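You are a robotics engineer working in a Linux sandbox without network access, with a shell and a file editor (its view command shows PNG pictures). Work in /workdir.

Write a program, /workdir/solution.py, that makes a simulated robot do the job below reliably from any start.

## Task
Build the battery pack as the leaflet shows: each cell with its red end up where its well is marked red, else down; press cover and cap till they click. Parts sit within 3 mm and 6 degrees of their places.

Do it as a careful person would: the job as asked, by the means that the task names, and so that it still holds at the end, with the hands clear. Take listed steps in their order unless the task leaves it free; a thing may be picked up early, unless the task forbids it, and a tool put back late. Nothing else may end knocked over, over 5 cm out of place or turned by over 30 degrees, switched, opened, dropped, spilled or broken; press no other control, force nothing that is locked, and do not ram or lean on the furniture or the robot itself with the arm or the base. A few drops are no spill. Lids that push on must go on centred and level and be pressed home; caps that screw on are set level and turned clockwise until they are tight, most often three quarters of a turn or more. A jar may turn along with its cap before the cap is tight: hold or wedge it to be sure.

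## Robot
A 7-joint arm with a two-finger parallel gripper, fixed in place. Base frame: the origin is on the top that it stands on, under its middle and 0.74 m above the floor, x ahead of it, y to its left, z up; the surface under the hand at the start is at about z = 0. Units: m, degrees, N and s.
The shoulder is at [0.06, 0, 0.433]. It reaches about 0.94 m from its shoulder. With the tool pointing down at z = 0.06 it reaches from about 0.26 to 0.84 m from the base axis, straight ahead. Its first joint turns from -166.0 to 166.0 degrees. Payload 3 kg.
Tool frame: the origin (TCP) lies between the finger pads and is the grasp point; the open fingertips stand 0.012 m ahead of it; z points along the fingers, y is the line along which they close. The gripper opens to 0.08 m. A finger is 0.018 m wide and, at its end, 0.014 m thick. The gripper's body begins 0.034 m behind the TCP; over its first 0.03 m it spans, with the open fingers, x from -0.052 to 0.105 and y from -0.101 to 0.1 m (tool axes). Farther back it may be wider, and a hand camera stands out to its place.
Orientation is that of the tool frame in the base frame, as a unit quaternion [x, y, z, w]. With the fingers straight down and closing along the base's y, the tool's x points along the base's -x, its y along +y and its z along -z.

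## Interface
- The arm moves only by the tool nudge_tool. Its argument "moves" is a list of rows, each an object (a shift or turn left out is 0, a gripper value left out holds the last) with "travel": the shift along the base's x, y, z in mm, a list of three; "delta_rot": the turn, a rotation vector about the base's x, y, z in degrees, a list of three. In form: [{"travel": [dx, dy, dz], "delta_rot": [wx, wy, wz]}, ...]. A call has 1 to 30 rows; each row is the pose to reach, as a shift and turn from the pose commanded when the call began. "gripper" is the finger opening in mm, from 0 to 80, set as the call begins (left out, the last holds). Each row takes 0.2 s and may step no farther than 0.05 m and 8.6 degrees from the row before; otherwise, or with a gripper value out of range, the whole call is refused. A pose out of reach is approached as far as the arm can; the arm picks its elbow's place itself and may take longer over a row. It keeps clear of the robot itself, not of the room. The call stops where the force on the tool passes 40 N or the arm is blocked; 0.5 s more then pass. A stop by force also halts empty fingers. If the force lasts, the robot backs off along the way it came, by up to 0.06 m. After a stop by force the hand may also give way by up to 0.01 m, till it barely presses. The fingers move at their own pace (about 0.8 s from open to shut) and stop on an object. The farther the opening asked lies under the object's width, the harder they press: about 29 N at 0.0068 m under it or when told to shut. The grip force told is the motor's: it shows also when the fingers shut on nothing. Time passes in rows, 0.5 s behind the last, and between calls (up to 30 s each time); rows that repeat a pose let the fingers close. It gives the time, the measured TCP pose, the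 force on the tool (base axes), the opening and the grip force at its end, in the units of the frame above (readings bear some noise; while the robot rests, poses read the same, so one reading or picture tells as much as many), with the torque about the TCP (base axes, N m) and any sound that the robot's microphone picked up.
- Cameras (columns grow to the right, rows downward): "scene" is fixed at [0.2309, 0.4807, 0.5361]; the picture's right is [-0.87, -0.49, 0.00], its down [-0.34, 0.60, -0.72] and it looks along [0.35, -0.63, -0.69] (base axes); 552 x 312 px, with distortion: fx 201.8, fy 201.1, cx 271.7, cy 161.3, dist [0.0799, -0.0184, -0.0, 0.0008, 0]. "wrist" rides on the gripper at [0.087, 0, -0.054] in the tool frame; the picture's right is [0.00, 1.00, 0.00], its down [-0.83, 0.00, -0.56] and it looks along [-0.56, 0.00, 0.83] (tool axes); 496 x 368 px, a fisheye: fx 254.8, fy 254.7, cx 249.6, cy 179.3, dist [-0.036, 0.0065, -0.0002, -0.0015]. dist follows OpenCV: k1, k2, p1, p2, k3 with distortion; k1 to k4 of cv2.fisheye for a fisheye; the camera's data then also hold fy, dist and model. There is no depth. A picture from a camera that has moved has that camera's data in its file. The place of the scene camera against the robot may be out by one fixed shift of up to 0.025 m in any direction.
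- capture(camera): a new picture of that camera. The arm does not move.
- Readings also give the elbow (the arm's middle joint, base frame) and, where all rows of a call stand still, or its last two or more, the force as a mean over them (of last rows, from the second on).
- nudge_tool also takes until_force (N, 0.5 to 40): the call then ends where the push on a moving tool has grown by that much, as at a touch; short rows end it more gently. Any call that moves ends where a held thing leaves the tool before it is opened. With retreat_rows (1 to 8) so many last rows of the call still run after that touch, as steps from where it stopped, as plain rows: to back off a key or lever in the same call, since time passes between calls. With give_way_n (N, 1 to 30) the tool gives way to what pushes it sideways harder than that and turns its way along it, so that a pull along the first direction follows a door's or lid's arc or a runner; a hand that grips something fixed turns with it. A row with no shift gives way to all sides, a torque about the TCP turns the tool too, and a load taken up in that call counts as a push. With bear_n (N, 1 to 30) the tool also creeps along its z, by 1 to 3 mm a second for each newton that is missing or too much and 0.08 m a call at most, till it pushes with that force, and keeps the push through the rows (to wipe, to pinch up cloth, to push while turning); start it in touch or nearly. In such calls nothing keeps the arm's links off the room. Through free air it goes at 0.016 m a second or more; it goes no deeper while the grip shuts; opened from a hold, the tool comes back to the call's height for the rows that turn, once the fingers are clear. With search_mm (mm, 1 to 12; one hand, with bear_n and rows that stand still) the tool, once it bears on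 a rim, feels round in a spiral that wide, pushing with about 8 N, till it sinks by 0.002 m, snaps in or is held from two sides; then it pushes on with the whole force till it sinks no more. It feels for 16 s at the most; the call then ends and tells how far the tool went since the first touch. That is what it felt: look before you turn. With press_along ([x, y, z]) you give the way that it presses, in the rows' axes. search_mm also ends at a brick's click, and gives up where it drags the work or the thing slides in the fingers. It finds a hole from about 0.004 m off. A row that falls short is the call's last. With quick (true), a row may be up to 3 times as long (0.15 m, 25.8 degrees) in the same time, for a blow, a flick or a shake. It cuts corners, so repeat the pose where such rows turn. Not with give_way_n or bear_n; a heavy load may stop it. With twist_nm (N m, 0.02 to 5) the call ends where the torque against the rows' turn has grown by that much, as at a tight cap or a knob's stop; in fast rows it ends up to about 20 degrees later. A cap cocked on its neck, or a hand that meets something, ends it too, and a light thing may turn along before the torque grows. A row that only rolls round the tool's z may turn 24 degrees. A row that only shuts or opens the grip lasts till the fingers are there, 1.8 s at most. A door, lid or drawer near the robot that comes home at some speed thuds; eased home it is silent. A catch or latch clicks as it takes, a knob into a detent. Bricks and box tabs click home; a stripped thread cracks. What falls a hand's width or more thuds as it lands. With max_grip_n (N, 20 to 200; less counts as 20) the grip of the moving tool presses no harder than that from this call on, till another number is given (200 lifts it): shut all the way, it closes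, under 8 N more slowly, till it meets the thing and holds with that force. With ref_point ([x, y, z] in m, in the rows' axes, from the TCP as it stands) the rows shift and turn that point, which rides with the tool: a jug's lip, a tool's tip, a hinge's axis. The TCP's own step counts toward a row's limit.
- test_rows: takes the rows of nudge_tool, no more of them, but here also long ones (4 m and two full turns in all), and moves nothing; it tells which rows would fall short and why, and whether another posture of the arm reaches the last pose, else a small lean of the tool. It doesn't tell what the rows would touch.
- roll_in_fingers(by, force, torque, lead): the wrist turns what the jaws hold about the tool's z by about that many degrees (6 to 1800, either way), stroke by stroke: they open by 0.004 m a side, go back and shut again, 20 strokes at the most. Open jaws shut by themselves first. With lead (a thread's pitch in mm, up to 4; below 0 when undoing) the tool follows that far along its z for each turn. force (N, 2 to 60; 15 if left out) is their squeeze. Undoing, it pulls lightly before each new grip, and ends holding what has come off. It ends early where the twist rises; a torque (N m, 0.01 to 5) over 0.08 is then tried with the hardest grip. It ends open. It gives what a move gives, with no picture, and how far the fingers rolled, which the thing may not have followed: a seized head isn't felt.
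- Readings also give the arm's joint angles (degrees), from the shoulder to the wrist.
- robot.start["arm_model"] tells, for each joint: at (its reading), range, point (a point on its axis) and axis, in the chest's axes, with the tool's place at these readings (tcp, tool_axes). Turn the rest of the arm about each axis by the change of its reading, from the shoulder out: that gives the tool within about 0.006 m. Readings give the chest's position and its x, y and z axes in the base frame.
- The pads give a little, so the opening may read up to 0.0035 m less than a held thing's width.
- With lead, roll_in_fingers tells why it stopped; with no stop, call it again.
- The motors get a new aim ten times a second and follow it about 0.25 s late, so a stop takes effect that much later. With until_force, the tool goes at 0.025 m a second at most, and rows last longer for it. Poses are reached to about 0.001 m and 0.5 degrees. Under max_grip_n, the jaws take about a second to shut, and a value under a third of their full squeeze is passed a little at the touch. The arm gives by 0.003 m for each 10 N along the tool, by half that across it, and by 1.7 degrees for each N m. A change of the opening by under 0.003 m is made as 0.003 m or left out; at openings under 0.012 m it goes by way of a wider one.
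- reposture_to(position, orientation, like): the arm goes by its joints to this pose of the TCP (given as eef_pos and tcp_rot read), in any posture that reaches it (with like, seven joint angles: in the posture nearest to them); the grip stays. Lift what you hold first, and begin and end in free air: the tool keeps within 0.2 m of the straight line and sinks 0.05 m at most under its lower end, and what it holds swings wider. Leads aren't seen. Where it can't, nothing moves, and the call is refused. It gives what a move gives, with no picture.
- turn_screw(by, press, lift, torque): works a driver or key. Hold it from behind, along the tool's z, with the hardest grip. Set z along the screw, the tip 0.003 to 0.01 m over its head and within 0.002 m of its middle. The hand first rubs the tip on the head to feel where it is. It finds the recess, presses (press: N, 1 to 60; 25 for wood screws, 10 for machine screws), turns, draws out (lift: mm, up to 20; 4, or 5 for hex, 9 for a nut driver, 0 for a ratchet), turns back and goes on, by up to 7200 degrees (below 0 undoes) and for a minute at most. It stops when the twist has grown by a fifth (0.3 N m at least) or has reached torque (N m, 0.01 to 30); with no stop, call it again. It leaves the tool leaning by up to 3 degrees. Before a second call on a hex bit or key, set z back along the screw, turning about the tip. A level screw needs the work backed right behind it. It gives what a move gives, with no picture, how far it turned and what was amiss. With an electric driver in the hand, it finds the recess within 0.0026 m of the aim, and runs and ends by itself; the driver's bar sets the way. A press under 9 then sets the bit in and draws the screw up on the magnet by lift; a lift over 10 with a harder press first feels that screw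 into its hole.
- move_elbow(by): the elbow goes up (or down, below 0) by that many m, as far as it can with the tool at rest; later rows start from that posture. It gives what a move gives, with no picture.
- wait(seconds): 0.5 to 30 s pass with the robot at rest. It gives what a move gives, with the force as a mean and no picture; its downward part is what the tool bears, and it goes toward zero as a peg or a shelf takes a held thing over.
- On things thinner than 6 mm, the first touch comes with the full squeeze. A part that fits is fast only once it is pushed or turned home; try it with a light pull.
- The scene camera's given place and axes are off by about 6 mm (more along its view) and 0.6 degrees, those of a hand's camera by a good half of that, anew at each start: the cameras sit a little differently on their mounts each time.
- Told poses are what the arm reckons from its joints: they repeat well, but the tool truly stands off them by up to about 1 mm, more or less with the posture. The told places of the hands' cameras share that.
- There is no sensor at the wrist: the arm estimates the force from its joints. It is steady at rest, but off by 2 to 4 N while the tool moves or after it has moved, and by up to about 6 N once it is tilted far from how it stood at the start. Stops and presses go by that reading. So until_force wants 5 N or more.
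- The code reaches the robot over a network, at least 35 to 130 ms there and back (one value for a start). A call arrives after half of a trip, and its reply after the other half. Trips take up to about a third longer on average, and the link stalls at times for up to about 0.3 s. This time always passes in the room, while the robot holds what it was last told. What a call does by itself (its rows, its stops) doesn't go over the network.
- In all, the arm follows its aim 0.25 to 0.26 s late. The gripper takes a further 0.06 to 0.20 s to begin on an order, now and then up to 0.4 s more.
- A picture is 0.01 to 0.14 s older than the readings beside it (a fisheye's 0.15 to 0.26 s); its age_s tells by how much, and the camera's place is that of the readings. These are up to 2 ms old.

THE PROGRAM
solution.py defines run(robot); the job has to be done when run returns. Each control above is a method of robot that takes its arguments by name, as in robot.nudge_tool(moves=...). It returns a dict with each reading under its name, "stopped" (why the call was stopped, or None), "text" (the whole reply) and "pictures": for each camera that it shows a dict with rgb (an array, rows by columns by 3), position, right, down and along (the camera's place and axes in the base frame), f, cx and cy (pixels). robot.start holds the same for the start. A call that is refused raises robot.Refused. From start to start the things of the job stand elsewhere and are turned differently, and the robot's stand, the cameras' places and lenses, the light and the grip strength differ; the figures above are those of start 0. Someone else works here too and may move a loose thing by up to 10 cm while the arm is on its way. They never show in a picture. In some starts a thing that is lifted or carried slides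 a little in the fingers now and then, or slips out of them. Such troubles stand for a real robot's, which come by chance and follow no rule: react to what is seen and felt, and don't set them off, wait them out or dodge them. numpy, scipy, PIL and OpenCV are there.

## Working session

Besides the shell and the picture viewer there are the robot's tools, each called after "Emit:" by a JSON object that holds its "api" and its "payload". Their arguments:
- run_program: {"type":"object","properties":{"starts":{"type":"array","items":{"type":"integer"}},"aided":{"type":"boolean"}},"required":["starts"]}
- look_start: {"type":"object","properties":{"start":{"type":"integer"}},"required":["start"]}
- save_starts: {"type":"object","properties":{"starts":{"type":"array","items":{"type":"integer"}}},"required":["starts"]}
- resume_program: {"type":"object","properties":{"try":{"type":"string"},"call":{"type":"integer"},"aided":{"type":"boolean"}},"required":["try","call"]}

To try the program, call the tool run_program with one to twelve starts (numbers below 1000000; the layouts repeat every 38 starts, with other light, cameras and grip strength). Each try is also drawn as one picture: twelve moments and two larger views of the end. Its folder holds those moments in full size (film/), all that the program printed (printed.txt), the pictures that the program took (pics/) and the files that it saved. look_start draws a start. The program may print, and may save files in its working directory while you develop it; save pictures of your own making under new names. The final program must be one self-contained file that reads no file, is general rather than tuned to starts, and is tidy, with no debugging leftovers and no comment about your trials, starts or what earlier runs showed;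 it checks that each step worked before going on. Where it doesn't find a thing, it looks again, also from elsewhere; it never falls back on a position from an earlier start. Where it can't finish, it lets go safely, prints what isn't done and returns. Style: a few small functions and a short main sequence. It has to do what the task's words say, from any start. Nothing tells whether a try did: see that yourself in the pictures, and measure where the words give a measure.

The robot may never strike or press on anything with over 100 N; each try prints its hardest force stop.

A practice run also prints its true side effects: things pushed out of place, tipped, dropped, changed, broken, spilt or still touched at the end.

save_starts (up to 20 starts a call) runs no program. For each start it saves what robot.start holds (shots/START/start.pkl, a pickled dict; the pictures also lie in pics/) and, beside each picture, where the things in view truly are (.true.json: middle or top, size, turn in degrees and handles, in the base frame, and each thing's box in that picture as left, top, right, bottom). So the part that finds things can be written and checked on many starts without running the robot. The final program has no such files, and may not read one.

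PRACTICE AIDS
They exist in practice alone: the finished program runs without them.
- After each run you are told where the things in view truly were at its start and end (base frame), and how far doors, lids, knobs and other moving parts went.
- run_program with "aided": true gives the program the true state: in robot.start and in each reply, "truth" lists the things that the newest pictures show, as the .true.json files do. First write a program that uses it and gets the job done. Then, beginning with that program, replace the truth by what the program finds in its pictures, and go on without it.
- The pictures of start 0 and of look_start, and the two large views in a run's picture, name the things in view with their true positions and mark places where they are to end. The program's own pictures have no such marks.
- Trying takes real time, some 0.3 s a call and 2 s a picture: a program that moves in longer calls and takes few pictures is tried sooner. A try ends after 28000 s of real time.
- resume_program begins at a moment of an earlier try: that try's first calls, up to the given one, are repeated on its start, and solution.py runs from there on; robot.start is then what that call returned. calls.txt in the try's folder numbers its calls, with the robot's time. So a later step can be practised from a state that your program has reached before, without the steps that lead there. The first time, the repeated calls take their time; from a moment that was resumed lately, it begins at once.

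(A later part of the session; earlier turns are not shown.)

```bash
cd /workdir; ls; wc -l src/*.py; cat src/a_geom.py src/b_parts.py
```

```text
M1.pkl
build.py
dv.py
explore_lib.py
m2.py
meas.pkl
meas.py
meas2.py
meas3.py
mont.py
moved.py
pics
runs
shots
show.py
solution.py
src
src_v1
start0
summ.py
t1.py
t10.py
t11.py
t12.py
t13.py
t14.py
t15.py
t16.py
t17.py
t18.py
t19.py
t2.py
t20.py
t3.py
t4.py
t5.py
t6.py
t7.py
t8.py
t9.py
v
vis0.py
   92 src/a_geom.py
  147 src/b_parts.py
  139 src/c_vision.py
  155 src/d_arm.py
   37 src/dev.py
  218 src/e_bench.py
  157 src/f_job.py
  149 src/geom.py
  119 src/proto.py
   23 src/x_dbg.py
   29 src/x_drop.py
   39 src/x_fit.py
    9 src/x_survey.py
 1313 total
"""Builds the battery pack: spacer, eight cells, link board, cover and cap.

Each part is found by fitting its outline to pictures of the hand's camera, gripped where the hand has most room,
and felt into its place by light touches. A part that was moved, has slid or has fallen is sought and taken anew.
"""
import itertools
from dataclasses import dataclass, field

import cv2
import numpy as np
from scipy.ndimage import gaussian_filter1d, maximum_filter
from scipy.spatial.transform import Rotation

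MM = 0.001
DEG = np.pi / 180
inv = np.linalg.inv
norm = np.linalg.norm


# ---------------------------------------------------------------- geometry

def pose(x=0.0, y=0.0, z=0.0, yaw=0.0, pitch=0.0, roll=0.0):
    T = np.eye(4)
    T[:3, :3] = Rotation.from_euler("ZYX", [yaw, pitch, roll]).as_matrix()
    T[:3, 3] = x, y, z
    return T


def numbers(T):
    """The arguments of pose() that give T."""
    return np.r_[T[:3, 3], Rotation.from_matrix(T[:3, :3]).as_euler("ZYX")]


def apply(T, points):
    return points @ T[:3, :3].T + T[:3, 3]


def raised(T, height):
    return pose(z=height) @ T


def apart(A, B):
    """The level distance between two poses."""
    return norm(A[:2, 3] - B[:2, 3])


def wrap(angle):
    return (angle + np.pi) % (2 * np.pi) - np.pi


def tilt(T):
    """The angle between a pose's z and the vertical."""
    return np.arccos(np.clip(T[2, 2], -1, 1))


def box(x, y, z):
    """A solid, from its spans in mm: the pose of its middle and its half sizes."""
    spans = np.array([x, y, z]) * MM
    return pose(*spans.mean(1)), abs(spans[:, 1] - spans[:, 0]) / 2


def moved(T, solids):
    return [(T @ middle, half) for middle, half in solids]


def hidden(points, eye, solids):
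    """Which points lie behind a solid, seen from the eye."""
    behind = np.zeros(len(points), bool)
    for middle, half in solids:
        a, b = apply(inv(middle), eye), apply(inv(middle), points)
        t = (np.array([-half, half])[:, None] - a) / (b - a + 1e-12)
        enter, leave = t.min(0).max(1), t.max(0).min(1)
        behind |= (enter < leave) & (enter < 0.99) & (leave > 0)
    return behind


def gap(points, solids):
    """The least distance from the points to the solids; below zero inside one."""
    least = 1.0
    for middle, half in solids:
        d = abs(apply(inv(middle), points)) - half
        least = min(least, (norm(np.maximum(d, 0), axis=1) + np.minimum(d.max(1), 0)).min())
    return least


def lattice(solids, step=0.01):
    """Points that fill the solids."""
    return np.concatenate([
        apply(middle, np.array(list(itertools.product(*[np.linspace(-h, h, int(2 * h / step) + 2) for h in half]))))
        for middle, half in solids])


# ---------------------------------------------------------------- the parts

DOWN = np.diag([-1.0, 1, -1, 1])    # the tool's pose when it points straight down

# A tint is a mix of red, green and blue that is higher inside an outline than outside it.
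BRIGHT = np.full(3, 1 / 3)
RED = np.array([1, -1, 0])
ORANGE = np.array([1, -0.5, -0.3])
WARM = np.array([1, 0, -1])
NOT_GREEN = np.array([0.6, -1, 0.5])


def loop(x, y, z, length, width, radius, tint):
    """Edge points round a level, rounded rectangle (mm); each has a place, a normal, a tangent and a tint."""
    angle = (np.arange(65) + 0.5) * np.pi / 32
    ring = np.c_[np.cos(angle), np.sin(angle)]
    line = np.sign(ring) * [length / 2 - radius, width / 2 - radius] + radius * ring
    arc = np.r_[0, np.cumsum(norm(np.diff(line, axis=0), axis=1))]
    at = np.linspace(0, arc[-1], int(2.5 * arc[-1] ** 0.6), endpoint=False)
    xy, out = (np.c_[np.interp(at, arc, v[:, 0]), np.interp(at, arc, v[:, 1]), 0 * at] for v in (line, ring))
    return np.stack([(xy + [x, y, z]) * MM, out, np.cross([0, 0, 1], out), 0 * out + tint], 1)


def disc(x, y, z, radius, tint):
    return loop(x, y, z, 2 * radius, 2 * radius, radius, tint)


def line(start, end, out, tint):
    """Edge points along a straight line (mm)."""
    points = np.linspace(start, end, int(norm(np.subtract(end, start)) / 12) + 2) * MM
    return np.stack([points] + [0 * points + v for v in (out, points[-1] - points[0], tint)], 1)


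def walls(length, width, thickness, height):
    """Four solids that stand round a hollow (mm)."""
    x, y = length / 2, width / 2
    return [solid for s in (-1, 1) for solid in (box((2 - x, x - 2), (s * y, s * (y - thickness)), (0, height)),
                                                 box((s * x, s * (x - thickness)), (2 - y, y - 2), (0, height)))]


def grips(x, z, widths):
    """Grasps at a point of a part (mm), for each turn of the hand (degrees) and the part's width that way (mm).

    A grasp is the tool's pose in the part's frame, and the width between the pads."""
    return [(pose(x * MM, 0, z * MM, yaw * DEG, lean * DEG) @ DOWN, width * MM)
            for yaw, width in widths.items() for lean in (0, 15, -15, 30, 45)]


@dataclass(eq=False)
class Part:
    """A thing in its own frame: the origin is under its middle, x points to the latch end."""
    name: str
    marks: list             # outlines on its faces: holes, labels, contacts
    prisms: list            # the outline of a top, and the heights (mm) at which its wall ends or changes colour
    solids: list
    turns: int              # in how many turns it looks the same; 0 for a cell
    grasps: list = field(default_factory=list)
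    entry: float = 0        # how far above its seat it first meets the pack
    drop: float = 0         # how far above its seat it is let go, to keep the fingers off its neighbours
    floor: float = None     # the height at which cells stand in its holes
    clicks: bool = False

    def turned(self, T):
        """The poses that look the same as T."""
        return [T @ pose(yaw=yaw) for yaw in np.linspace(0, 2 * np.pi, self.turns or 12, endpoint=False)]

    def outline(self, eye):
        """The marks, and the silhouette as seen from the eye, which has no tint."""
        edges = list(self.marks)
        for top, feet in self.prisms:
            top = top * [[1], [1], [1], [0]]
            facing = ((eye - top[:, 0]) * top[:, 1]).sum(1) > 0
            edges.append(top[facing != (eye[2] > top[0, 0, 2])])
            for foot in feet:
                edges.append(top[facing | (foot == feet[-1] and eye[2] < foot * MM)])
                edges[-1][:, 0, 2] = foot * MM
            for corner in top[facing != np.roll(facing, 1)]:
                heights = np.arange(feet[-1] * MM + 0.003, corner[0, 2] - 0.002, 0.003)
                edges.append(np.tile(corner, (len(heights), 1, 1)))
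                edges[-1][:, 0, 2], edges[-1][:, 2] = heights, [0, 0, 1]
        return np.concatenate(edges)


WELLS = [(x, y) for x in (-39, -13, 13, 39) for y in (-13, 13)]
FLOOR, RIM, CELL_HEIGHT, CELL_RADIUS = 14.3 * MM, 32 * MM, 43 * MM, 11 * MM

CASE = Part(
    "case",
    marks=[disc(x, y, FLOOR / MM, 9, np.array([1, -0.3, 0])) for x, y in WELLS] + [loop(0, 0, 20, 163.4, 103.3, 6, RED)],
    prisms=[(loop(0, 0, RIM / MM, 118, 66, 8.5, -WARM), [20])],
    solids=[box((-80, 80), (-50, 50), (0, 13))] + walls(162, 102, 16, 19) + walls(117, 65, 2, 31), turns=2)
SPACER = Part(
    "spacer",
    marks=[disc(x, y, 30.2, 11.65, -BRIGHT) for x, y in WELLS],
    prisms=[(loop(0, 0, 30.2, 109.7, 57.7, 7.4, BRIGHT), [0])],
    solids=[box((-53, 53), (-27, 27), (1, 29))] + [box((x - 2.2, x + 2.2), (-2.2, 2.2), (29, 51)) for x in (-26, 0, 26)],
    turns=2, grasps=grips(0, 33, {0: 58}) + grips(0, 45, {90: 56.4}), entry=RIM - FLOOR, floor=0)
RED_CELL = Part(
    "red-up cell",
    marks=[disc(0, 0, 43, 4.3, -RED)],
    prisms=[(disc(0, 0, 42, 11.15, RED), [35.3, 0.2])],
    solids=[box((-9, 9), (-9, 9), (1, 42))], turns=0, grasps=grips(0, 44, {0: 22}), entry=30.2 * MM)
WHITE_CELL = Part(
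    "white-up cell",
    marks=[disc(0, 0, 43, 9.3, NOT_GREEN)],
    prisms=[(disc(0, 0, 42, 11.15, np.zeros(3)), [7, 0.5])],
    solids=RED_CELL.solids, turns=0, grasps=RED_CELL.grasps, entry=RED_CELL.entry, drop=14 * MM)
BOARD = Part(
    "link board",
    marks=[disc(x, 0, 2.4, 2.7, -ORANGE) for x in (-26, 0)]
    + [loop(x, y, 2.4, 24.2, 8.2, 0.3, -WARM) for x in (-26, 1) for y in (-15, 15)]
    + [loop(x, 0, 46.2, 4.2, 12.2, 0.3, WARM) for x in (21, 31)],
    prisms=[(loop(0, 0, 2.4, 104.2, 52.2, 8.6, RED), [0])],
    solids=[box((-50, 50), (-24, 24), (0.5, 1.5)), box((15, 37), (-9.5, 9.5), (2, 45))],
    turns=1, grasps=grips(26, 42, {0: 18, 90: 21, 180: 18, 270: 21}), entry=8 * MM)
COVER = Part(
    "cover",
    marks=[loop(-25.2, 0, 38.7, 50.3, 40.3, 0.3, BRIGHT), loop(26, 0, 71.8, 25.8, 21.8, 0.3, -BRIGHT)],
    prisms=[(loop(0, 0, 38.7, 118, 66, 8.6, NOT_GREEN), [0]), (loop(26, 0, 71.8, 33.8, 29.7, 5.7, BRIGHT), [38.7])],
    solids=[box((-56, 56), (-30, 30), (1, 38)), box((10.5, 41.5), (-13, 13), (38, 71))],
    turns=1, grasps=grips(26, 68, {0: 30, 90: 34, 180: 30, 270: 34}), entry=12.5 * MM, clicks=True)
CAP = Part(
    "cap", marks=[],
    prisms=[(loop(0, 0, 14.8, 41, 37, 8.1, ORANGE), [0])],
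    solids=[box((-18, 18), (-16, 16), (1, 14))],
    turns=2, grasps=grips(0, 15, {0: 37, 90: 41}), entry=11.5 * MM, clicks=True)
STAND = Part(
    "cell stand",
    marks=[disc(x, y, 17, 12, -BRIGHT) for x in (-27, 27) for y in (-27, 27)],
    prisms=[(loop(0, 0, 17, 100, 100, 6, RED), [0])],
    solids=[box((-48, 48), (-48, 48), (0, 16.5))], turns=4, floor=5 * MM)
LEAFLET = Part(
    "leaflet",
    marks=[line((-210, 0, 6), (210, 0, 6), (0, -1, 0), BRIGHT)]
    + [line((s * 210, 6, 16), (s * 210, 60, 110), (s, 0, 0), BRIGHT) for s in (-1, 1)],
    prisms=[], solids=moved(pose(roll=60 * DEG), [box((-209, 209), (6, 305), (-30, 2))]), turns=1)
TABLE = box((-2000, 2000), (-2000, 2000), (-100, 0))
SUPPLY = {STAND: 2, SPACER: 1, COVER: 1, BOARD: 1, RED_CELL: 4, WHITE_CELL: 4, CAP: 1}

# A cell on its side: how it looks from above, with x to its red end, and its pose in that outline as either kind.
LYING = Part("lying cell", [loop(-4, 0, 0, 35, 22, 1, -RED), loop(17.5, 0, 0, 8, 22, 1, RED)], [], [], 1)
LAID = {RED_CELL: pose(-CELL_HEIGHT / 2, pitch=90 * DEG), WHITE_CELL: pose(CELL_HEIGHT / 2, yaw=np.pi, pitch=90 * DEG)}
# The hand can hold a cell both lying and standing if it slants; from straight above it can only shift a lying one.
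SLANTED = [(pose(-0.0055, 0, 0.036, pitch=-lean * DEG) @ pose(yaw=yaw * DEG) @ DOWN, 2 * CELL_RADIUS)
           for lean, yaw in ((40, 0), (60, 180))]
OVERHEAD = [(pose(-0.003, 0, CELL_HEIGHT / 2, pitch=-90 * DEG) @ pose(yaw=yaw * DEG) @ DOWN, width * MM)
            for yaw, width in {0: 22, 90: 43, 180: 22, 270: 43}.items()]
```

```bash
cd /workdir; cat src/c_vision.py src/d_arm.py
```

```text
# ---------------------------------------------------------------- seeing

class View:
    """A picture of the hand's camera, with the tool's pose and the camera's mount."""

    def __init__(self, picture, tool, mount, opening):
        self.lens, self.tool, self.camera = picture, tool, tool @ mount
        self.rgb = cv2.GaussianBlur(picture["rgb"].astype(np.float32), (0, 0), 0.6)
        self.fingers = moved(tool, fingers(opening))

    def pixels(self, points):
        """Projects points of the camera's frame through the fisheye."""
        r = np.hypot(points[..., 0], points[..., 1]) + 1e-12
        angle = np.arctan2(r, points[..., 2])
        scale = angle * np.polyval([*self.lens["dist"][3::-1], 1], angle ** 2) / r
        lens = self.lens
        return points[..., :2] * scale[..., None] * [lens["f"], lens["fy"]] + [lens["cx"], lens["cy"]]

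    def sample(self, uv):
        return cv2.remap(self.rgb, uv.astype(np.float32), None, cv2.INTER_CUBIC, borderMode=cv2.BORDER_REPLICATE)

    def shows(self, points, solids=()):
        """Which points are inside the picture and not covered by the hand or the solids."""
        ahead = apply(inv(self.camera), points)
        uv, (h, w) = self.pixels(ahead), self.rgb.shape[:2]
        framed = (ahead[:, 2] > 0) & (uv[:, 1] > 4) & (uv[:, 1] < 0.86 * h) & (norm(uv - [w / 2, h / 2], axis=1) < 0.48 * w)
        return framed & ~hidden(points, self.camera[:3, 3], self.fingers + PLINTH + list(solids))

    def colours(self, points):
        """The colours at a grid of points."""
        return self.sample(self.pixels(apply(inv(self.camera), points)))

    def edges(self, outline, T, span):
        """Seeks each point's edge within span pixels (T: the part in the camera's frame).

        Gives where it lies, the way across it, and how much it is to be trusted."""
        point, out, along, tint = outline.transpose(1, 0, 2)
        uv, outer, ahead = (self.pixels(apply(T, point + 1e-4 * way)) for way in (0, out, along))
        across = (ahead - uv) @ [[0, -1], [1, 0]]
        across *= np.where(((outer - uv) * across).sum(1) < 0, -1, 1)[:, None] / (norm(across, axis=1)[:, None] + 1e-12)
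        steps = np.arange(-span - 2, span + 2.01, 0.25)
        rise = 4 * gaussian_filter1d(self.sample(uv[:, None] + steps[:, None] * across[:, None]), 2, 1, 1)[:, 7:-7]
        fall = np.where(tint.any(1)[:, None], -(rise * tint[:, None]).sum(2), 0.6 * norm(rise, axis=2))
        peaks = fall[:, 1:-1] * (fall[:, 1:-1] >= np.maximum(fall[:, :-2], fall[:, 2:]))
        best = (peaks * np.exp(-0.7 * (steps[8:-8] / span) ** 2)).argmax(1)
        a, b, c = (fall[np.arange(len(uv)), best + k] for k in range(3))
        shift = steps[best + 8] + 0.125 * np.clip((a - c) / (a - 2 * b + c - 1e-9), -1, 1)
        return uv + shift[:, None] * across, across, np.clip((peaks[np.arange(len(uv)), best] - 2) / 3, 0, 1)


def adjust(part, views, place, leeway, spans, others=()):
    """Fits numbers x, each within about its leeway of zero, so that the part's edges meet those in the views.

    place(x, view) is the part's pose in the camera's frame. Gives x and the share of edges that were met."""
    stiffness = (np.array(leeway) + 1e-9) ** -2.0
    x = np.zeros(len(leeway))
    for span in spans:
        errors, slopes, trust = [], [], []
        for view in views:
            T, *nudged = (place(x + 1e-5 * e, view) for e in np.eye(len(x) + 1, len(x), -1))
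            outline = part.outline(inv(T)[:3, 3])
            at = view.camera @ T
            outline = outline[view.shows(apply(at, outline[:, 0]), moved(at, part.solids) + list(others))]
            if len(outline):
                goal, across, weight = view.edges(outline, T, span)
                off = np.array([((view.pixels(apply(A, outline[:, 0])) - goal) * across).sum(1) for A in [T] + nudged])
                errors.append(off[0]), slopes.append((off[1:] - off[0]).T / 1e-5), trust.append(weight)
        if not errors:
            return x, 0.0
        e, J, trust = np.concatenate(errors), np.concatenate(slopes), np.concatenate(trust)
        step = np.zeros(len(x))
        for scale in np.geomspace(span, max(0.6, span / 4), 8):
            w = trust / (1 + ((e + J @ step) / scale) ** 2) ** 2
            step = -np.linalg.solve(J.T * w @ J + np.diag(stiffness), J.T * w @ e + stiffness * x)
        x = x + step
    return x, trust[abs(e + J @ step) < 0.7].sum() / max(len(e), 30)


LEVEL = np.array([0.02, 0.02, 0, 0.2, 0, 0])
UPRIGHT = np.array([0.02, 0.02, 0.01, 0.2, 0, 0])
FREE = np.array([0.02, 0.02, 0.01, 0.2, 0.2, 0.2])


def fit(part, T, views, leeway=LEVEL, spans=(6, 4, 3, 2, 2), others=()):
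    """Refines a part's pose, along and about the base's axes. Gives the pose and how well it matches, from 0 to 1."""
    def shifted(x):
        return pose(*(T[:3, 3] + x[:3]), *x[3:]) @ pose(*-T[:3, 3]) @ T

    x, match = adjust(part, views, lambda x, view: inv(view.camera) @ shifted(x), leeway, spans, others)
    return shifted(x), match


def plan_view(view, grid):
    """A view laid flat on a grid of points: its log colours, and how much each point counts."""
    points = grid.reshape(-1, 3)
    to_eye = view.camera[:3, 3] - points
    weight = view.shows(points) * to_eye[:, 2] / norm(to_eye, axis=1) ** 3
    return np.log(np.maximum(view.colours(grid), 0) + 10), weight.reshape(grid.shape[:2]).astype(np.float32)


def slopes(flats, tint):
    """Which way the tint rises at each point of some plan views, as vectors up to 1 long."""
    total = 0
    for colours, weight in flats:
        rise = np.stack([cv2.Sobel(colours @ tint.astype(np.float32), -1, *d) / 8 for d in ((1, 0), (0, 1))])
        total = total + weight * rise / np.sqrt((rise ** 2).sum(0) + 0.07 ** 2)
    return total / (sum(weight for _, weight in flats) + 1)


def scan(part, views, centre, reach, count):
    """The likeliest poses of a part that stands at the height of centre, within reach of it, and their scores."""
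    edges = np.concatenate(part.marks + [top for top, _ in part.prisms if top[0, 3].any()])
    pitch = max(2 * MM, norm(edges[:, 0], axis=1).max() / 38)
    x, y = np.meshgrid(*[np.arange(-reach, reach, pitch)] * 2)
    grid, size = np.stack([x, y, 0 * x], -1) + centre[:3, 3], len(x)
    yaws = np.arange(0, 360 / part.turns, 4) * DEG if part.turns else np.zeros(1)
    score = np.zeros((len(yaws), size, size), np.float32)
    for z in np.unique(edges[:, 0, 2]):
        flats, level = [plan_view(view, grid + [0, 0, z]) for view in views], edges[edges[:, 0, 2] == z]
        for tint in np.unique(level[:, 3], axis=0):
            field, layer = np.pad(slopes(flats, tint), ((0, 0), (40, 40), (40, 40))), level[(level[:, 3] == tint).all(1)]
            for sheet, yaw in zip(score, yaws):
                shifts = np.rint(apply(pose(yaw=yaw), layer[:, 0])[:, :2] / pitch).astype(int) + 40
                for (u, v), (nx, ny, _) in zip(shifts, apply(pose(yaw=yaw), layer[:, 1]).tolist()):
                    sheet -= nx * field[0, v:v + size, u:u + size] + ny * field[1, v:v + size, u:u + size]
    top = score.max(0) / len(edges)
    rows, cols = np.nonzero(top == maximum_filter(top, 11))
    order = np.argsort(-top[rows, cols])[:count]
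    return [(pose(*grid[r, c], yaws[score[:, r, c].argmax()]), top[r, c]) for r, c in zip(rows[order], cols[order])]


def colour_at(points, views, solids=()):
    """The mean colour that the views show at some points."""
    seen = np.concatenate([view.colours(points[None])[0][view.shows(points, solids)] for view in views])
    return seen.sum(0) / max(len(seen), 1) + 1


def redness(colour):
    return (colour[0] - colour[1]) / (colour[0] + colour[1])
# ---------------------------------------------------------------- the arm

SHOULDER = 0.06             # the first joint's axis lies this far ahead of the base's
WRIST_MIDDLE = -45 * DEG    # the middle of the last joint's range
PLINTH = [box((-200, 148), (-131, 217), (75, 100)), box((-60, 125), (-70, 70), (100, 430))]
HAND = [box((-26, 26), (-101, 101), (-130, -34)), box((-52, -26), (-101, 101), (-130, -45)),
        box((26, 101), (-22, 22), (-100, -53)), box((60, 88), (-22, 22), (-53, -38))]


class Setback(Exception):
    """A step did not work."""


def fingers(opening):
    """The fingers as solids in the tool's frame."""
    half = opening / MM / 2
    return [solid for s in (-1, 1) for solid in (box((-9, 9), (s * half, s * (half + 14.5)), (-12, 12)),
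                                                 box((-11, 11), (s * (half + 4), s * (half + 28)), (-40, -12)))]


def polar(tool):
    """A tool pose as the arm takes it: reach, bearing, height, the wrist's twist, pitch and roll."""
    x, y, z, yaw, pitch, roll = numbers(tool @ DOWN)
    bearing = np.arctan2(y, x - SHOULDER)
    return np.array([np.hypot(y, x - SHOULDER), bearing, z, wrap(bearing - yaw - WRIST_MIDDLE), pitch, roll])


def from_polar(reach, bearing, z, twist, pitch=0.0, roll=0.0):
    x, y = SHOULDER + reach * np.cos(bearing), reach * np.sin(bearing)
    return pose(x, y, z, bearing - twist - WRIST_MIDDLE, pitch, roll) @ DOWN


def at_least(tool, height):
    return raised(tool, max(0, height - tool[2, 3]))


def crossing(start, goal, height):
    """The corners of a way from above one tool pose to above another, which turns the hand clear of the base."""
    ends = [at_least(T, height) for T in (start, goal)]
    if norm(ends[0] - ends[1]) < 0.1:
        return ends
    return [ends[0], *(from_polar(0.3, *p[1:]) for p in map(polar, ends) if p[0] < 0.3), ends[1]]


class Arm:
    """Moves the tool to poses in the base frame, and takes pictures with the hand's camera."""

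    def __init__(self, robot):
        self.robot, self.state = robot, robot.start
        self.aim = self.pose                # the pose last commanded
        self.load = self.held = None        # the part in the fingers, and its pose in the tool's frame
        self.clicks = 0
        picture, camera = robot.start["pictures"]["wrist"], np.eye(4)
        camera[:3] = np.transpose([picture[key] for key in ("right", "down", "along", "position")])
        self.mount = inv(self.pose) @ camera

    @property
    def pose(self):
        T = pose(*self.state["eef_pos"])
        T[:3, :3] = Rotation.from_quat(self.state["tcp_rot"]).as_matrix()
        return T

    @property
    def opening(self):
        return self.state["gripper_width"]

    def call(self, control, **arguments):
        try:
            reply = getattr(self.robot, control)(**arguments)
        except self.robot.Refused as refusal:
            raise Setback(f"the robot refused: {refusal}") from None
        self.clicks += "snap" in reply.get("heard", "")
        return reply

    def look(self):
        return View(self.call("capture", camera="wrist")["pictures"]["wrist"], self.pose, self.mount, self.opening)

    def path(self, goals, pace=1):
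        """Poses, a row apart, that swing round the shoulder through the goals."""
        poses = []
        for a, b in itertools.pairwise(polar(T) for T in [self.aim, *goals]):
            d = b - a
            length, turn = norm([d[0], d[1] * max(a[0], b[0]), d[2]]), norm([d[1] - d[3], d[4], d[5]])
            rows = int(max(length / 0.045 / pace, turn / (8 * DEG) / max(pace, 1))) + 1
            poses += [from_polar(*p) for p in np.linspace(a, b, rows + 1)[1:]]
        return poses

    def rows(self, poses):
        return [{"travel": ((T - self.aim)[:3, 3] / MM).tolist(),
                 "delta_rot": Rotation.from_matrix((T @ inv(self.aim))[:3, :3]).as_rotvec(degrees=True).tolist()}
                for T in poses]

    def reaches(self, goal, height):
        """Whether the arm can cross over at that height and come down to the goal."""
        poses = self.path(crossing(self.aim, goal, height) + [goal], 3)
        return "would fall short" not in self.call("test_rows", moves=self.rows(poses))

    def attempt(self, *goals, **options):
        """Moves through the goals. Gives False if the arm was stopped on the way."""
        poses = self.path(goals, 0.6 if self.load else 1)
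        for first in range(0, len(poses), 20):
            leg = poses[first:first + 20]
            self.state = self.call("nudge_tool", moves=self.rows(leg), **options)
            stopped = self.state["stopped"] or ""
            if self.opening < 0.005:
                self.load = None
            if "as much as was asked" in stopped:
                self.aim = raised(leg[-1], (self.pose - leg[-1])[2, 3])
                return False
            if stopped or "out of reach" in self.state["text"] or apart(self.pose, leg[-1]) > 0.01:
                self.aim = self.pose
                return False
            self.aim = self.pose if "bear_n" in options else leg[-1]
        return True

    def move(self, *goals, **options):
        """Moves through the goals and comes to rest."""
        if not self.attempt(*goals, goals[-1], **options):
            raise Setback((self.state["stopped"] or "the arm fell short").split(";")[0])
        if norm((self.pose - self.aim)[:3, 3]) > 1.5 * MM and norm(self.state["wrist_force"]) < 5:
            self.aim = self.pose

    def home_in(self, goal, **options):
        """Moves to the goal, making up for half of the error with which the arm has met its last aim."""
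        self.aim = from_polar(*(polar(self.aim) + wrap(polar(self.pose) - polar(self.aim)) / 2))
        self.move(goal, **options)

    def travel(self, goal, height, **options):
        """Rises to the height, crosses over and comes down to the goal."""
        if not self.reaches(goal, height):
            self.unwind()
        up, *way, over = crossing(self.aim, goal, height)
        self.move(up, up, *way, over, over, goal, **options)

    def unwind(self):
        """Brings elbow and forearm back into the upright plane, which they leave for work near the base."""
        if np.abs(self.state["joint angles"])[[2, 4]].max() > 45:
            _, bearing, _, twist = polar(self.aim)[:4]
            self.attempt(at_least(self.aim, 0.2))
            self.attempt(from_polar(0.42, bearing, 0.28, twist))
            goal = from_polar(0.42, bearing, 0.28, twist)
            self.state = self.call("reposture_to", position=goal[:3, 3].tolist(),
                                   orientation=Rotation.from_matrix(goal[:3, :3]).as_quat().tolist(),
                                   like=[bearing / DEG, 0, 0, 148, 0, 32, (twist + WRIST_MIDDLE) / DEG])
            self.aim = self.pose
            note("  unwound", self.state["joint angles"])  #D

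    def grip(self, opening):
        self.move(self.aim, gripper=float(np.clip(opening / MM, 0, 80)))

    def release(self):
        """Lets go, and lifts the hand clear."""
        self.load = None
        self.grip(self.opening + 0.008)
        self.move(raised(self.aim, 0.05))
```

```bash
cd /workdir; cat src/e_bench.py src/dev.py build.py
```

```text
# ---------------------------------------------------------------- the bench

def best_find(part, views, centre, reach):
    """The pose of a part that shows plainly in the views, or None."""
    (T, score), = scan(part, views, centre, reach, 1)
    T, match = fit(part, T, views, UPRIGHT, (8, 6, 4, 3, 2, 2))
    note("find", part.name, fmt(T), score, match)  #D
    return pose(*T[:2, 3], 0, numbers(T)[3]) if score * match > 0.25 else None


def find_case(arm):
    """Looks all round for the case, from where the hand is and then from either side."""
    reach, bearing, z, twist = polar(arm.pose)[:4]
    for swing in (0, -0.6, 0.6):
        for turn in (twist, -120 * DEG, 0, 120 * DEG):
            arm.travel(from_polar(min(reach, 0.4) if swing else reach, bearing + swing, max(z, 0.33), turn), 0.33)
            case = best_find(CASE, [arm.look()], pose(*arm.pose[:2, 3]), 0.45)
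            if case is not None:
                return case
    raise Setback("the case was not found")


def survey(arm, case, twist=0.0):
    """Views of the table all round the case."""
    views = []
    for x, y in ((-0.2, 0.1), (-0.2, -0.1), (0.2, -0.1), (0.2, 0.1)):
        reach, bearing = polar(case @ pose(x, y) @ DOWN)[:2]
        spot = np.clip(reach, 0.33, 0.6), np.clip(bearing, -2.5, 2.5), 0.27
        arm.travel(from_polar(*spot, twist - WRIST_MIDDLE, 20 * DEG), 0.27, gripper=80)
        views.append(arm.look())
    return views


def circle(arm, case):
    """Close views of the case from several sides."""
    reach, bearing = polar(case @ DOWN)[:2]
    views = []
    for twist, z, back, pitch in ((90, 0.16, 0, 0), (0, 0.14, -0.02, -15), (-90, 0.11, 0.03, 0), (0, 0.1, 0.03, 0)):
        arm.travel(from_polar(reach, bearing, z, twist * DEG, pitch * DEG) @ pose(-back), 0.1)
        views.append(arm.look())
    return views


def calibrate(arm, case, views):
    """Fits the camera's mount and the case's pose together. Gives the case, with x towards its latch."""
    x, match = adjust(CASE, views, lambda x, view: inv(view.camera @ pose(*x[:6])) @ case @ pose(*x[6:]),
                      [0.01] * 3 + [0.02] * 3 + [0.02, 0.02, 0, 0.2], (12, 8, 5, 3, 2, 2))
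    note("calib", fmt(pose(*x[:6])), fmt(case @ pose(*x[6:])), match)  #D
    if match < 0.5:
        raise Setback("the case could not be measured")
    arm.mount, case = arm.mount @ pose(*x[:6]), case @ pose(*x[6:])
    for view in views:
        view.camera = view.tool @ arm.mount
    latch = line((61.5, -10, 31), (61.5, 10, 31), (1, 0, 0), RED)[:, 0]
    return max((case, case @ pose(yaw=np.pi)), key=lambda T: redness(colour_at(apply(T, latch), views)))


def solids_of(things):
    return [solid for part, T in things for solid in moved(T, part.solids)]


def on_seat(part, T, seat):
    off = inv(seat) @ T
    return (norm(off[:3, 3]) < 0.004 and tilt(off) < 3 * DEG
            and abs(wrap(numbers(off)[3] * part.turns)) <= 4 * DEG * part.turns)


class Bench:
    """What is known of the things on the table. A thing is a part and its pose."""

    def __init__(self, arm):
        self.arm = arm
        case = find_case(arm)
        far = survey(arm, case)
        case = best_find(CASE, far, case, 0.15)
        if case is None:
            raise Setback("the case was not found")
        close = circle(arm, case)
        self.case = calibrate(arm, case, far + close)
        self.red_wells = [well for well in WELLS if self.marked_red(well, close)]
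        leaflet = best_find(LEAFLET, far, case, 0.5)
        self.fixed = [] if leaflet is None else [(LEAFLET, leaflet)]
        self.pack, self.loose = [(CASE, self.case)], []
        self.observe(far, case, 0.5)
        self.bounds = [T[:2, 3] for _, T in self.loose]     # the table reaches at least this far

    def marked_red(self, well, views):
        mark = apply(self.case, disc(*well, FLOOR / MM, 4, RED)[:, 0])
        return redness(colour_at(mark, views, moved(self.case, CASE.solids))) > 0.2

    def others(self, part=None, T=None):
        """All things but that part at about T."""
        return [(kind, at) for kind, at in self.fixed + self.pack + self.loose if kind is not part or apart(at, T) > 0.015]

    def forget(self, part, T):
        self.loose = [(kind, at) for kind, at in self.loose if kind is not part or apart(at, T) > 0.015]

    def missing(self, part):
        return SUPPLY[part] - sum(kind is part for kind, _ in self.pack + self.loose)

    def cross(self, goal, **options):
        """Takes the hand, with what it holds, over everything to a pose above the goal."""
        arm = self.arm
        points = lattice(HAND + fingers(0.08) + (moved(arm.held, arm.load.solids) if arm.load else []), 0.02)
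        top = lattice(solids_of(self.pack + self.loose), 1)[:, 2].max()
        height = top + 0.015 + max(T[2, 3] - apply(T, points)[:, 2].min() for T in (arm.aim, goal))
        for height in height + np.arange(0, 0.15, 0.02):
            way = arm.path(crossing(arm.aim, goal, height))
            if min(gap(apply(at_least(T, height), points), solids_of(self.fixed)) for T in way) > 0.008:
                break
        arm.travel(at_least(goal, height), height, **options)

    def clear_spots(self, part):
        """Poses in which a part could stand on the table with room around it."""
        solids, centre = PLINTH + solids_of(self.others()), self.case[:2, 3]
        spots = [pose(*(centre + share * (end - centre))) for end in self.bounds for share in (0.5, 0.65, 0.8, 0.95)]
        spots.sort(key=lambda T: abs(polar(T)[0] - 0.48) / 4 - gap(apply(T, np.array([[0, 0, 0.02], [0, 0, 0.08]])), solids))
        poses = [T @ pose(yaw=yaw * DEG) for T in spots[:4] for yaw in range(0, 360, 30)]
        return [T for T in poses if gap(apply(T, lattice(part.solids)), solids) > 0.005] or poses

    def settled(self, part, T):
        """A measured pose, put right where the part must be standing on the table or in a hole."""
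        if tilt(T) > 4 * DEG:
            return T if part.turns else pose(*T[:3, 3], np.arctan2(T[1, 2], T[0, 2]), tilt(T))
        floor = 0
        for kind, at in self.others():
            if kind.floor is not None and not part.turns and gap(np.array([[*T[:2, 3], at[2, 3] + 0.01]]), moved(at, kind.solids)) < 0:
                floor = at[2, 3] + kind.floor
        return pose(*T[:2, 3], floor if T[2, 3] < floor + 0.005 else T[2, 3], numbers(T)[3])

    def measure(self, part, T, views, leeway=LEVEL, spans=(6, 4, 3, 2, 2)):
        """Fits a part near a pose. Gives its pose and match, which is 0 for a cell that shows the wrong end."""
        stands = [(kind, at) for kind, at in self.loose if kind is STAND and part is not STAND]
        others = solids_of(stands + self.fixed + self.pack)
        T, match = fit(part, self.settled(part, T), views, leeway, spans, others)
        if not part.turns:
            end = np.concatenate([disc(0, 0, 43, 7, RED), disc(0, 0, 39, 11, RED)])[:, 0]
            match *= (redness(colour_at(apply(T, end), views, moved(T, part.solids))) > 0.12) == (part is RED_CELL)
        return T, match

    def admit(self, part, T, match):
        """Lists a loose part if it shows plainly and stands where nothing else does."""
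        things = [(kind, at) for kind, at in self.others() if kind.floor is None or part.turns]
        things = [(kind, at) for kind, at in things if part.floor is None or kind.turns]
        if match > 0.5 and gap(lattice(moved(T, part.solids)), solids_of(things)) > 0:
            self.loose.append((part, T))
            note("  seen", part.name, fmt(T), match)  #D

    def observe(self, views, centre, reach):
        """Brings the loose things up to date, as far as the views show them within reach of centre."""
        for part, count in SUPPLY.items():
            if sum(kind is part for kind, _ in self.pack) >= count:
                continue
            shown = [T for kind, T in self.loose if kind is part and apart(T, centre) < reach
                     and any(view.shows(apply(T, lattice(part.solids, 1))).mean() > 0.6 for view in views)]
            for T in shown:
                self.forget(part, T)
            guesses = shown + [T for T, score in scan(part, views, pose(*centre[:2, 3]), reach, 3 * count) if score > 0.4]
            guesses += [T @ pose(yaw=np.pi / 2) for T in guesses if part is CAP]
            for T, match in sorted((self.measure(part, T, views) for T in guesses), key=lambda found: -found[1]):
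                self.admit(part, T, match)

    def search(self, views, centre, reach):
        """Observes, and seeks what is then missing on top of other things, tilted or, if it is a cell, lying."""
        self.observe(views, centre, reach)
        for part in [part for part in SUPPLY if part.grasps and self.missing(part) > 0]:
            guesses, count = [], int(25 * reach)
            for z in np.arange(0, 0.07, 0.015):
                level = pose(*centre[:2, 3], z)
                guesses += scan(part, views, level, reach, count)
                if not part.turns:
                    guesses += [(T @ LAID[part], score) for T, score in scan(LYING, views, raised(level, CELL_RADIUS), reach, count)]
            found = [self.measure(part, T, views, FREE, (12, 8, 6, 4, 3, 2, 2)) for T, score in guesses if score > 0.25]
            for T, match in sorted(found, key=lambda found: -found[1]):
                if self.missing(part) > 0:
                    self.admit(part, self.settled(part, T), match)

    def look_around(self, spot):
        """Searches the table round a spot, from three sides."""
        reach, bearing = polar(spot)[:2]
        views = []
        for twist in (-110, 0, 110):
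            self.cross(from_polar(np.clip(reach, 0.36, 0.7), bearing, 0.16, twist * DEG), gripper=80)
            views.append(self.arm.look())
        self.search(views, spot, 0.2)

    def find(self, part):
        """A loose part of that kind: a fallen one if there is one, else the nearest. Surveys the table if none is known."""
        for twist in (0, -90 * DEG, None):
            poses = [T for kind, T in self.loose if kind is part]
            if poses:
                return min(poses, key=lambda T: apart(T, self.case) - tilt(T) - 20 * max(0, T[2, 3] - STAND.floor))
            if twist is not None:
                self.search(survey(self.arm, self.case, twist), self.case, 0.55)
        raise Setback(f"no {part.name} was found")

    def seat(self, guide, offset):
        return dict(self.pack)[guide] @ offset

    def adopt(self, part, seat):
        """Takes a loose part that sits on the seat into the pack. Gives whether there was one."""
        for kind, T in self.loose:
            if kind is part and on_seat(part, T, seat):
                self.forget(part, T)
                self.pack.append((part, pose(*T[:2, 3], seat[2, 3], numbers(T)[3])))
                return True
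        return False

    def track(self, guide, view, solids=()):
        """Measures a part of the pack anew."""
        index = [part for part, _ in self.pack].index(guide)
        others = solids_of(self.pack[:index] + self.pack[index + 1:]) + list(solids)
        T, match = fit(guide, self.pack[index][1], [view], LEVEL / 100, (3, 2, 2), others)
        note("  track", guide.name, fmt(inv(self.case) @ T)[:4], match)  #D
        if match > 0.5:
            self.pack[index] = guide, T


import pickle, sys, time
LOG = []
def fmt(T):
    if T is None: return None
    n = numbers(T); return np.r_[n[:3] / MM, n[3:] / DEG].round(1).tolist()
def note(*a):
    s = ' '.join('%.2f' % v if isinstance(v, (float, np.floating)) else str(v) for v in a)
    TEXT.append('[%d] ' % len(LOG) + s)
TEXT = []
_look = Arm.look
def look(self):
    r = self.robot.capture(camera="wrist"); pic = r["pictures"]["wrist"]
    LOG.append((sys._getframe(1).f_code.co_name, pic, self.pose, self.opening, self.mount, r.get('truth'), self.state['time']))
    return View(pic, self.pose, self.mount, self.opening)
Arm.look = look
_attempt = Arm.attempt
SKIP = ('stopped','text','time','eef_pos','tcp_rot','wrist_force','wrist_torque','gripper_width','finger_force','joint angles','elbow','chest position','chest axes','truth','pictures',"joints allow a turn about the tool's z of")
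def attempt(self, *goals, **o):
    ok = _attempt(self, *goals, **o); s = self.state
    extra = {k: v for k, v in s.items() if k not in SKIP and 'mean' not in k and not k.startswith('stopped')}
    err = (self.pose - goals[-1])[:3, 3] / MM
    why = (s['stopped'] or '').split(': ', 1)[-1].replace("the force on the tool changed by as much as was asked; the commanded pose now lies on the row's line, as far along as the tool got", 'TOUCH')
    if (why and (why != 'TOUCH' or sys._getframe(1).f_code.co_name != 'enter')) or extra or 'bear_n' in o or o.get('gripper') == 0 or norm(err) > 2.5:
        note('   mv t=%.0f' % s['time'], o, 'err', err.round(1), why[:150], extra or '', 'F', s['wrist_force'], 'w', round(s['gripper_width'] / MM, 1), s['finger_force'])
    return ok
Arm.attempt = attempt
_run = run
def run(robot):
    t = time.process_time()
    try: _run(robot)
    except Exception:
        import traceback; note(traceback.format_exc()); print(traceback.format_exc().splitlines()[-1])
    finally:
        note('cpu', time.process_time() - t)
        pickle.dump(LOG, open('log.pkl', 'wb')); open('notes.txt', 'w').write('\n'.join(TEXT) + '\n')
import sys,re
names=['a_geom','b_parts','c_vision','d_arm','e_bench']+[a for a in sys.argv[1:] if a!='final']
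s=''.join(open(f'/workdir/src/{n}.py').read().rstrip('\n').lstrip('\n')+'\n\n\n' for n in names).rstrip('\n')+'\n'
if 'final' in sys.argv: s=''.join(l for l in s.splitlines(True) if not l.rstrip().endswith('#D'))
else: s+=open('/workdir/src/dev.py').read()
open('/workdir/solution.py','w').write(s); compile(s,'solution.py','exec'); print(len(s.splitlines()),'lines')
```

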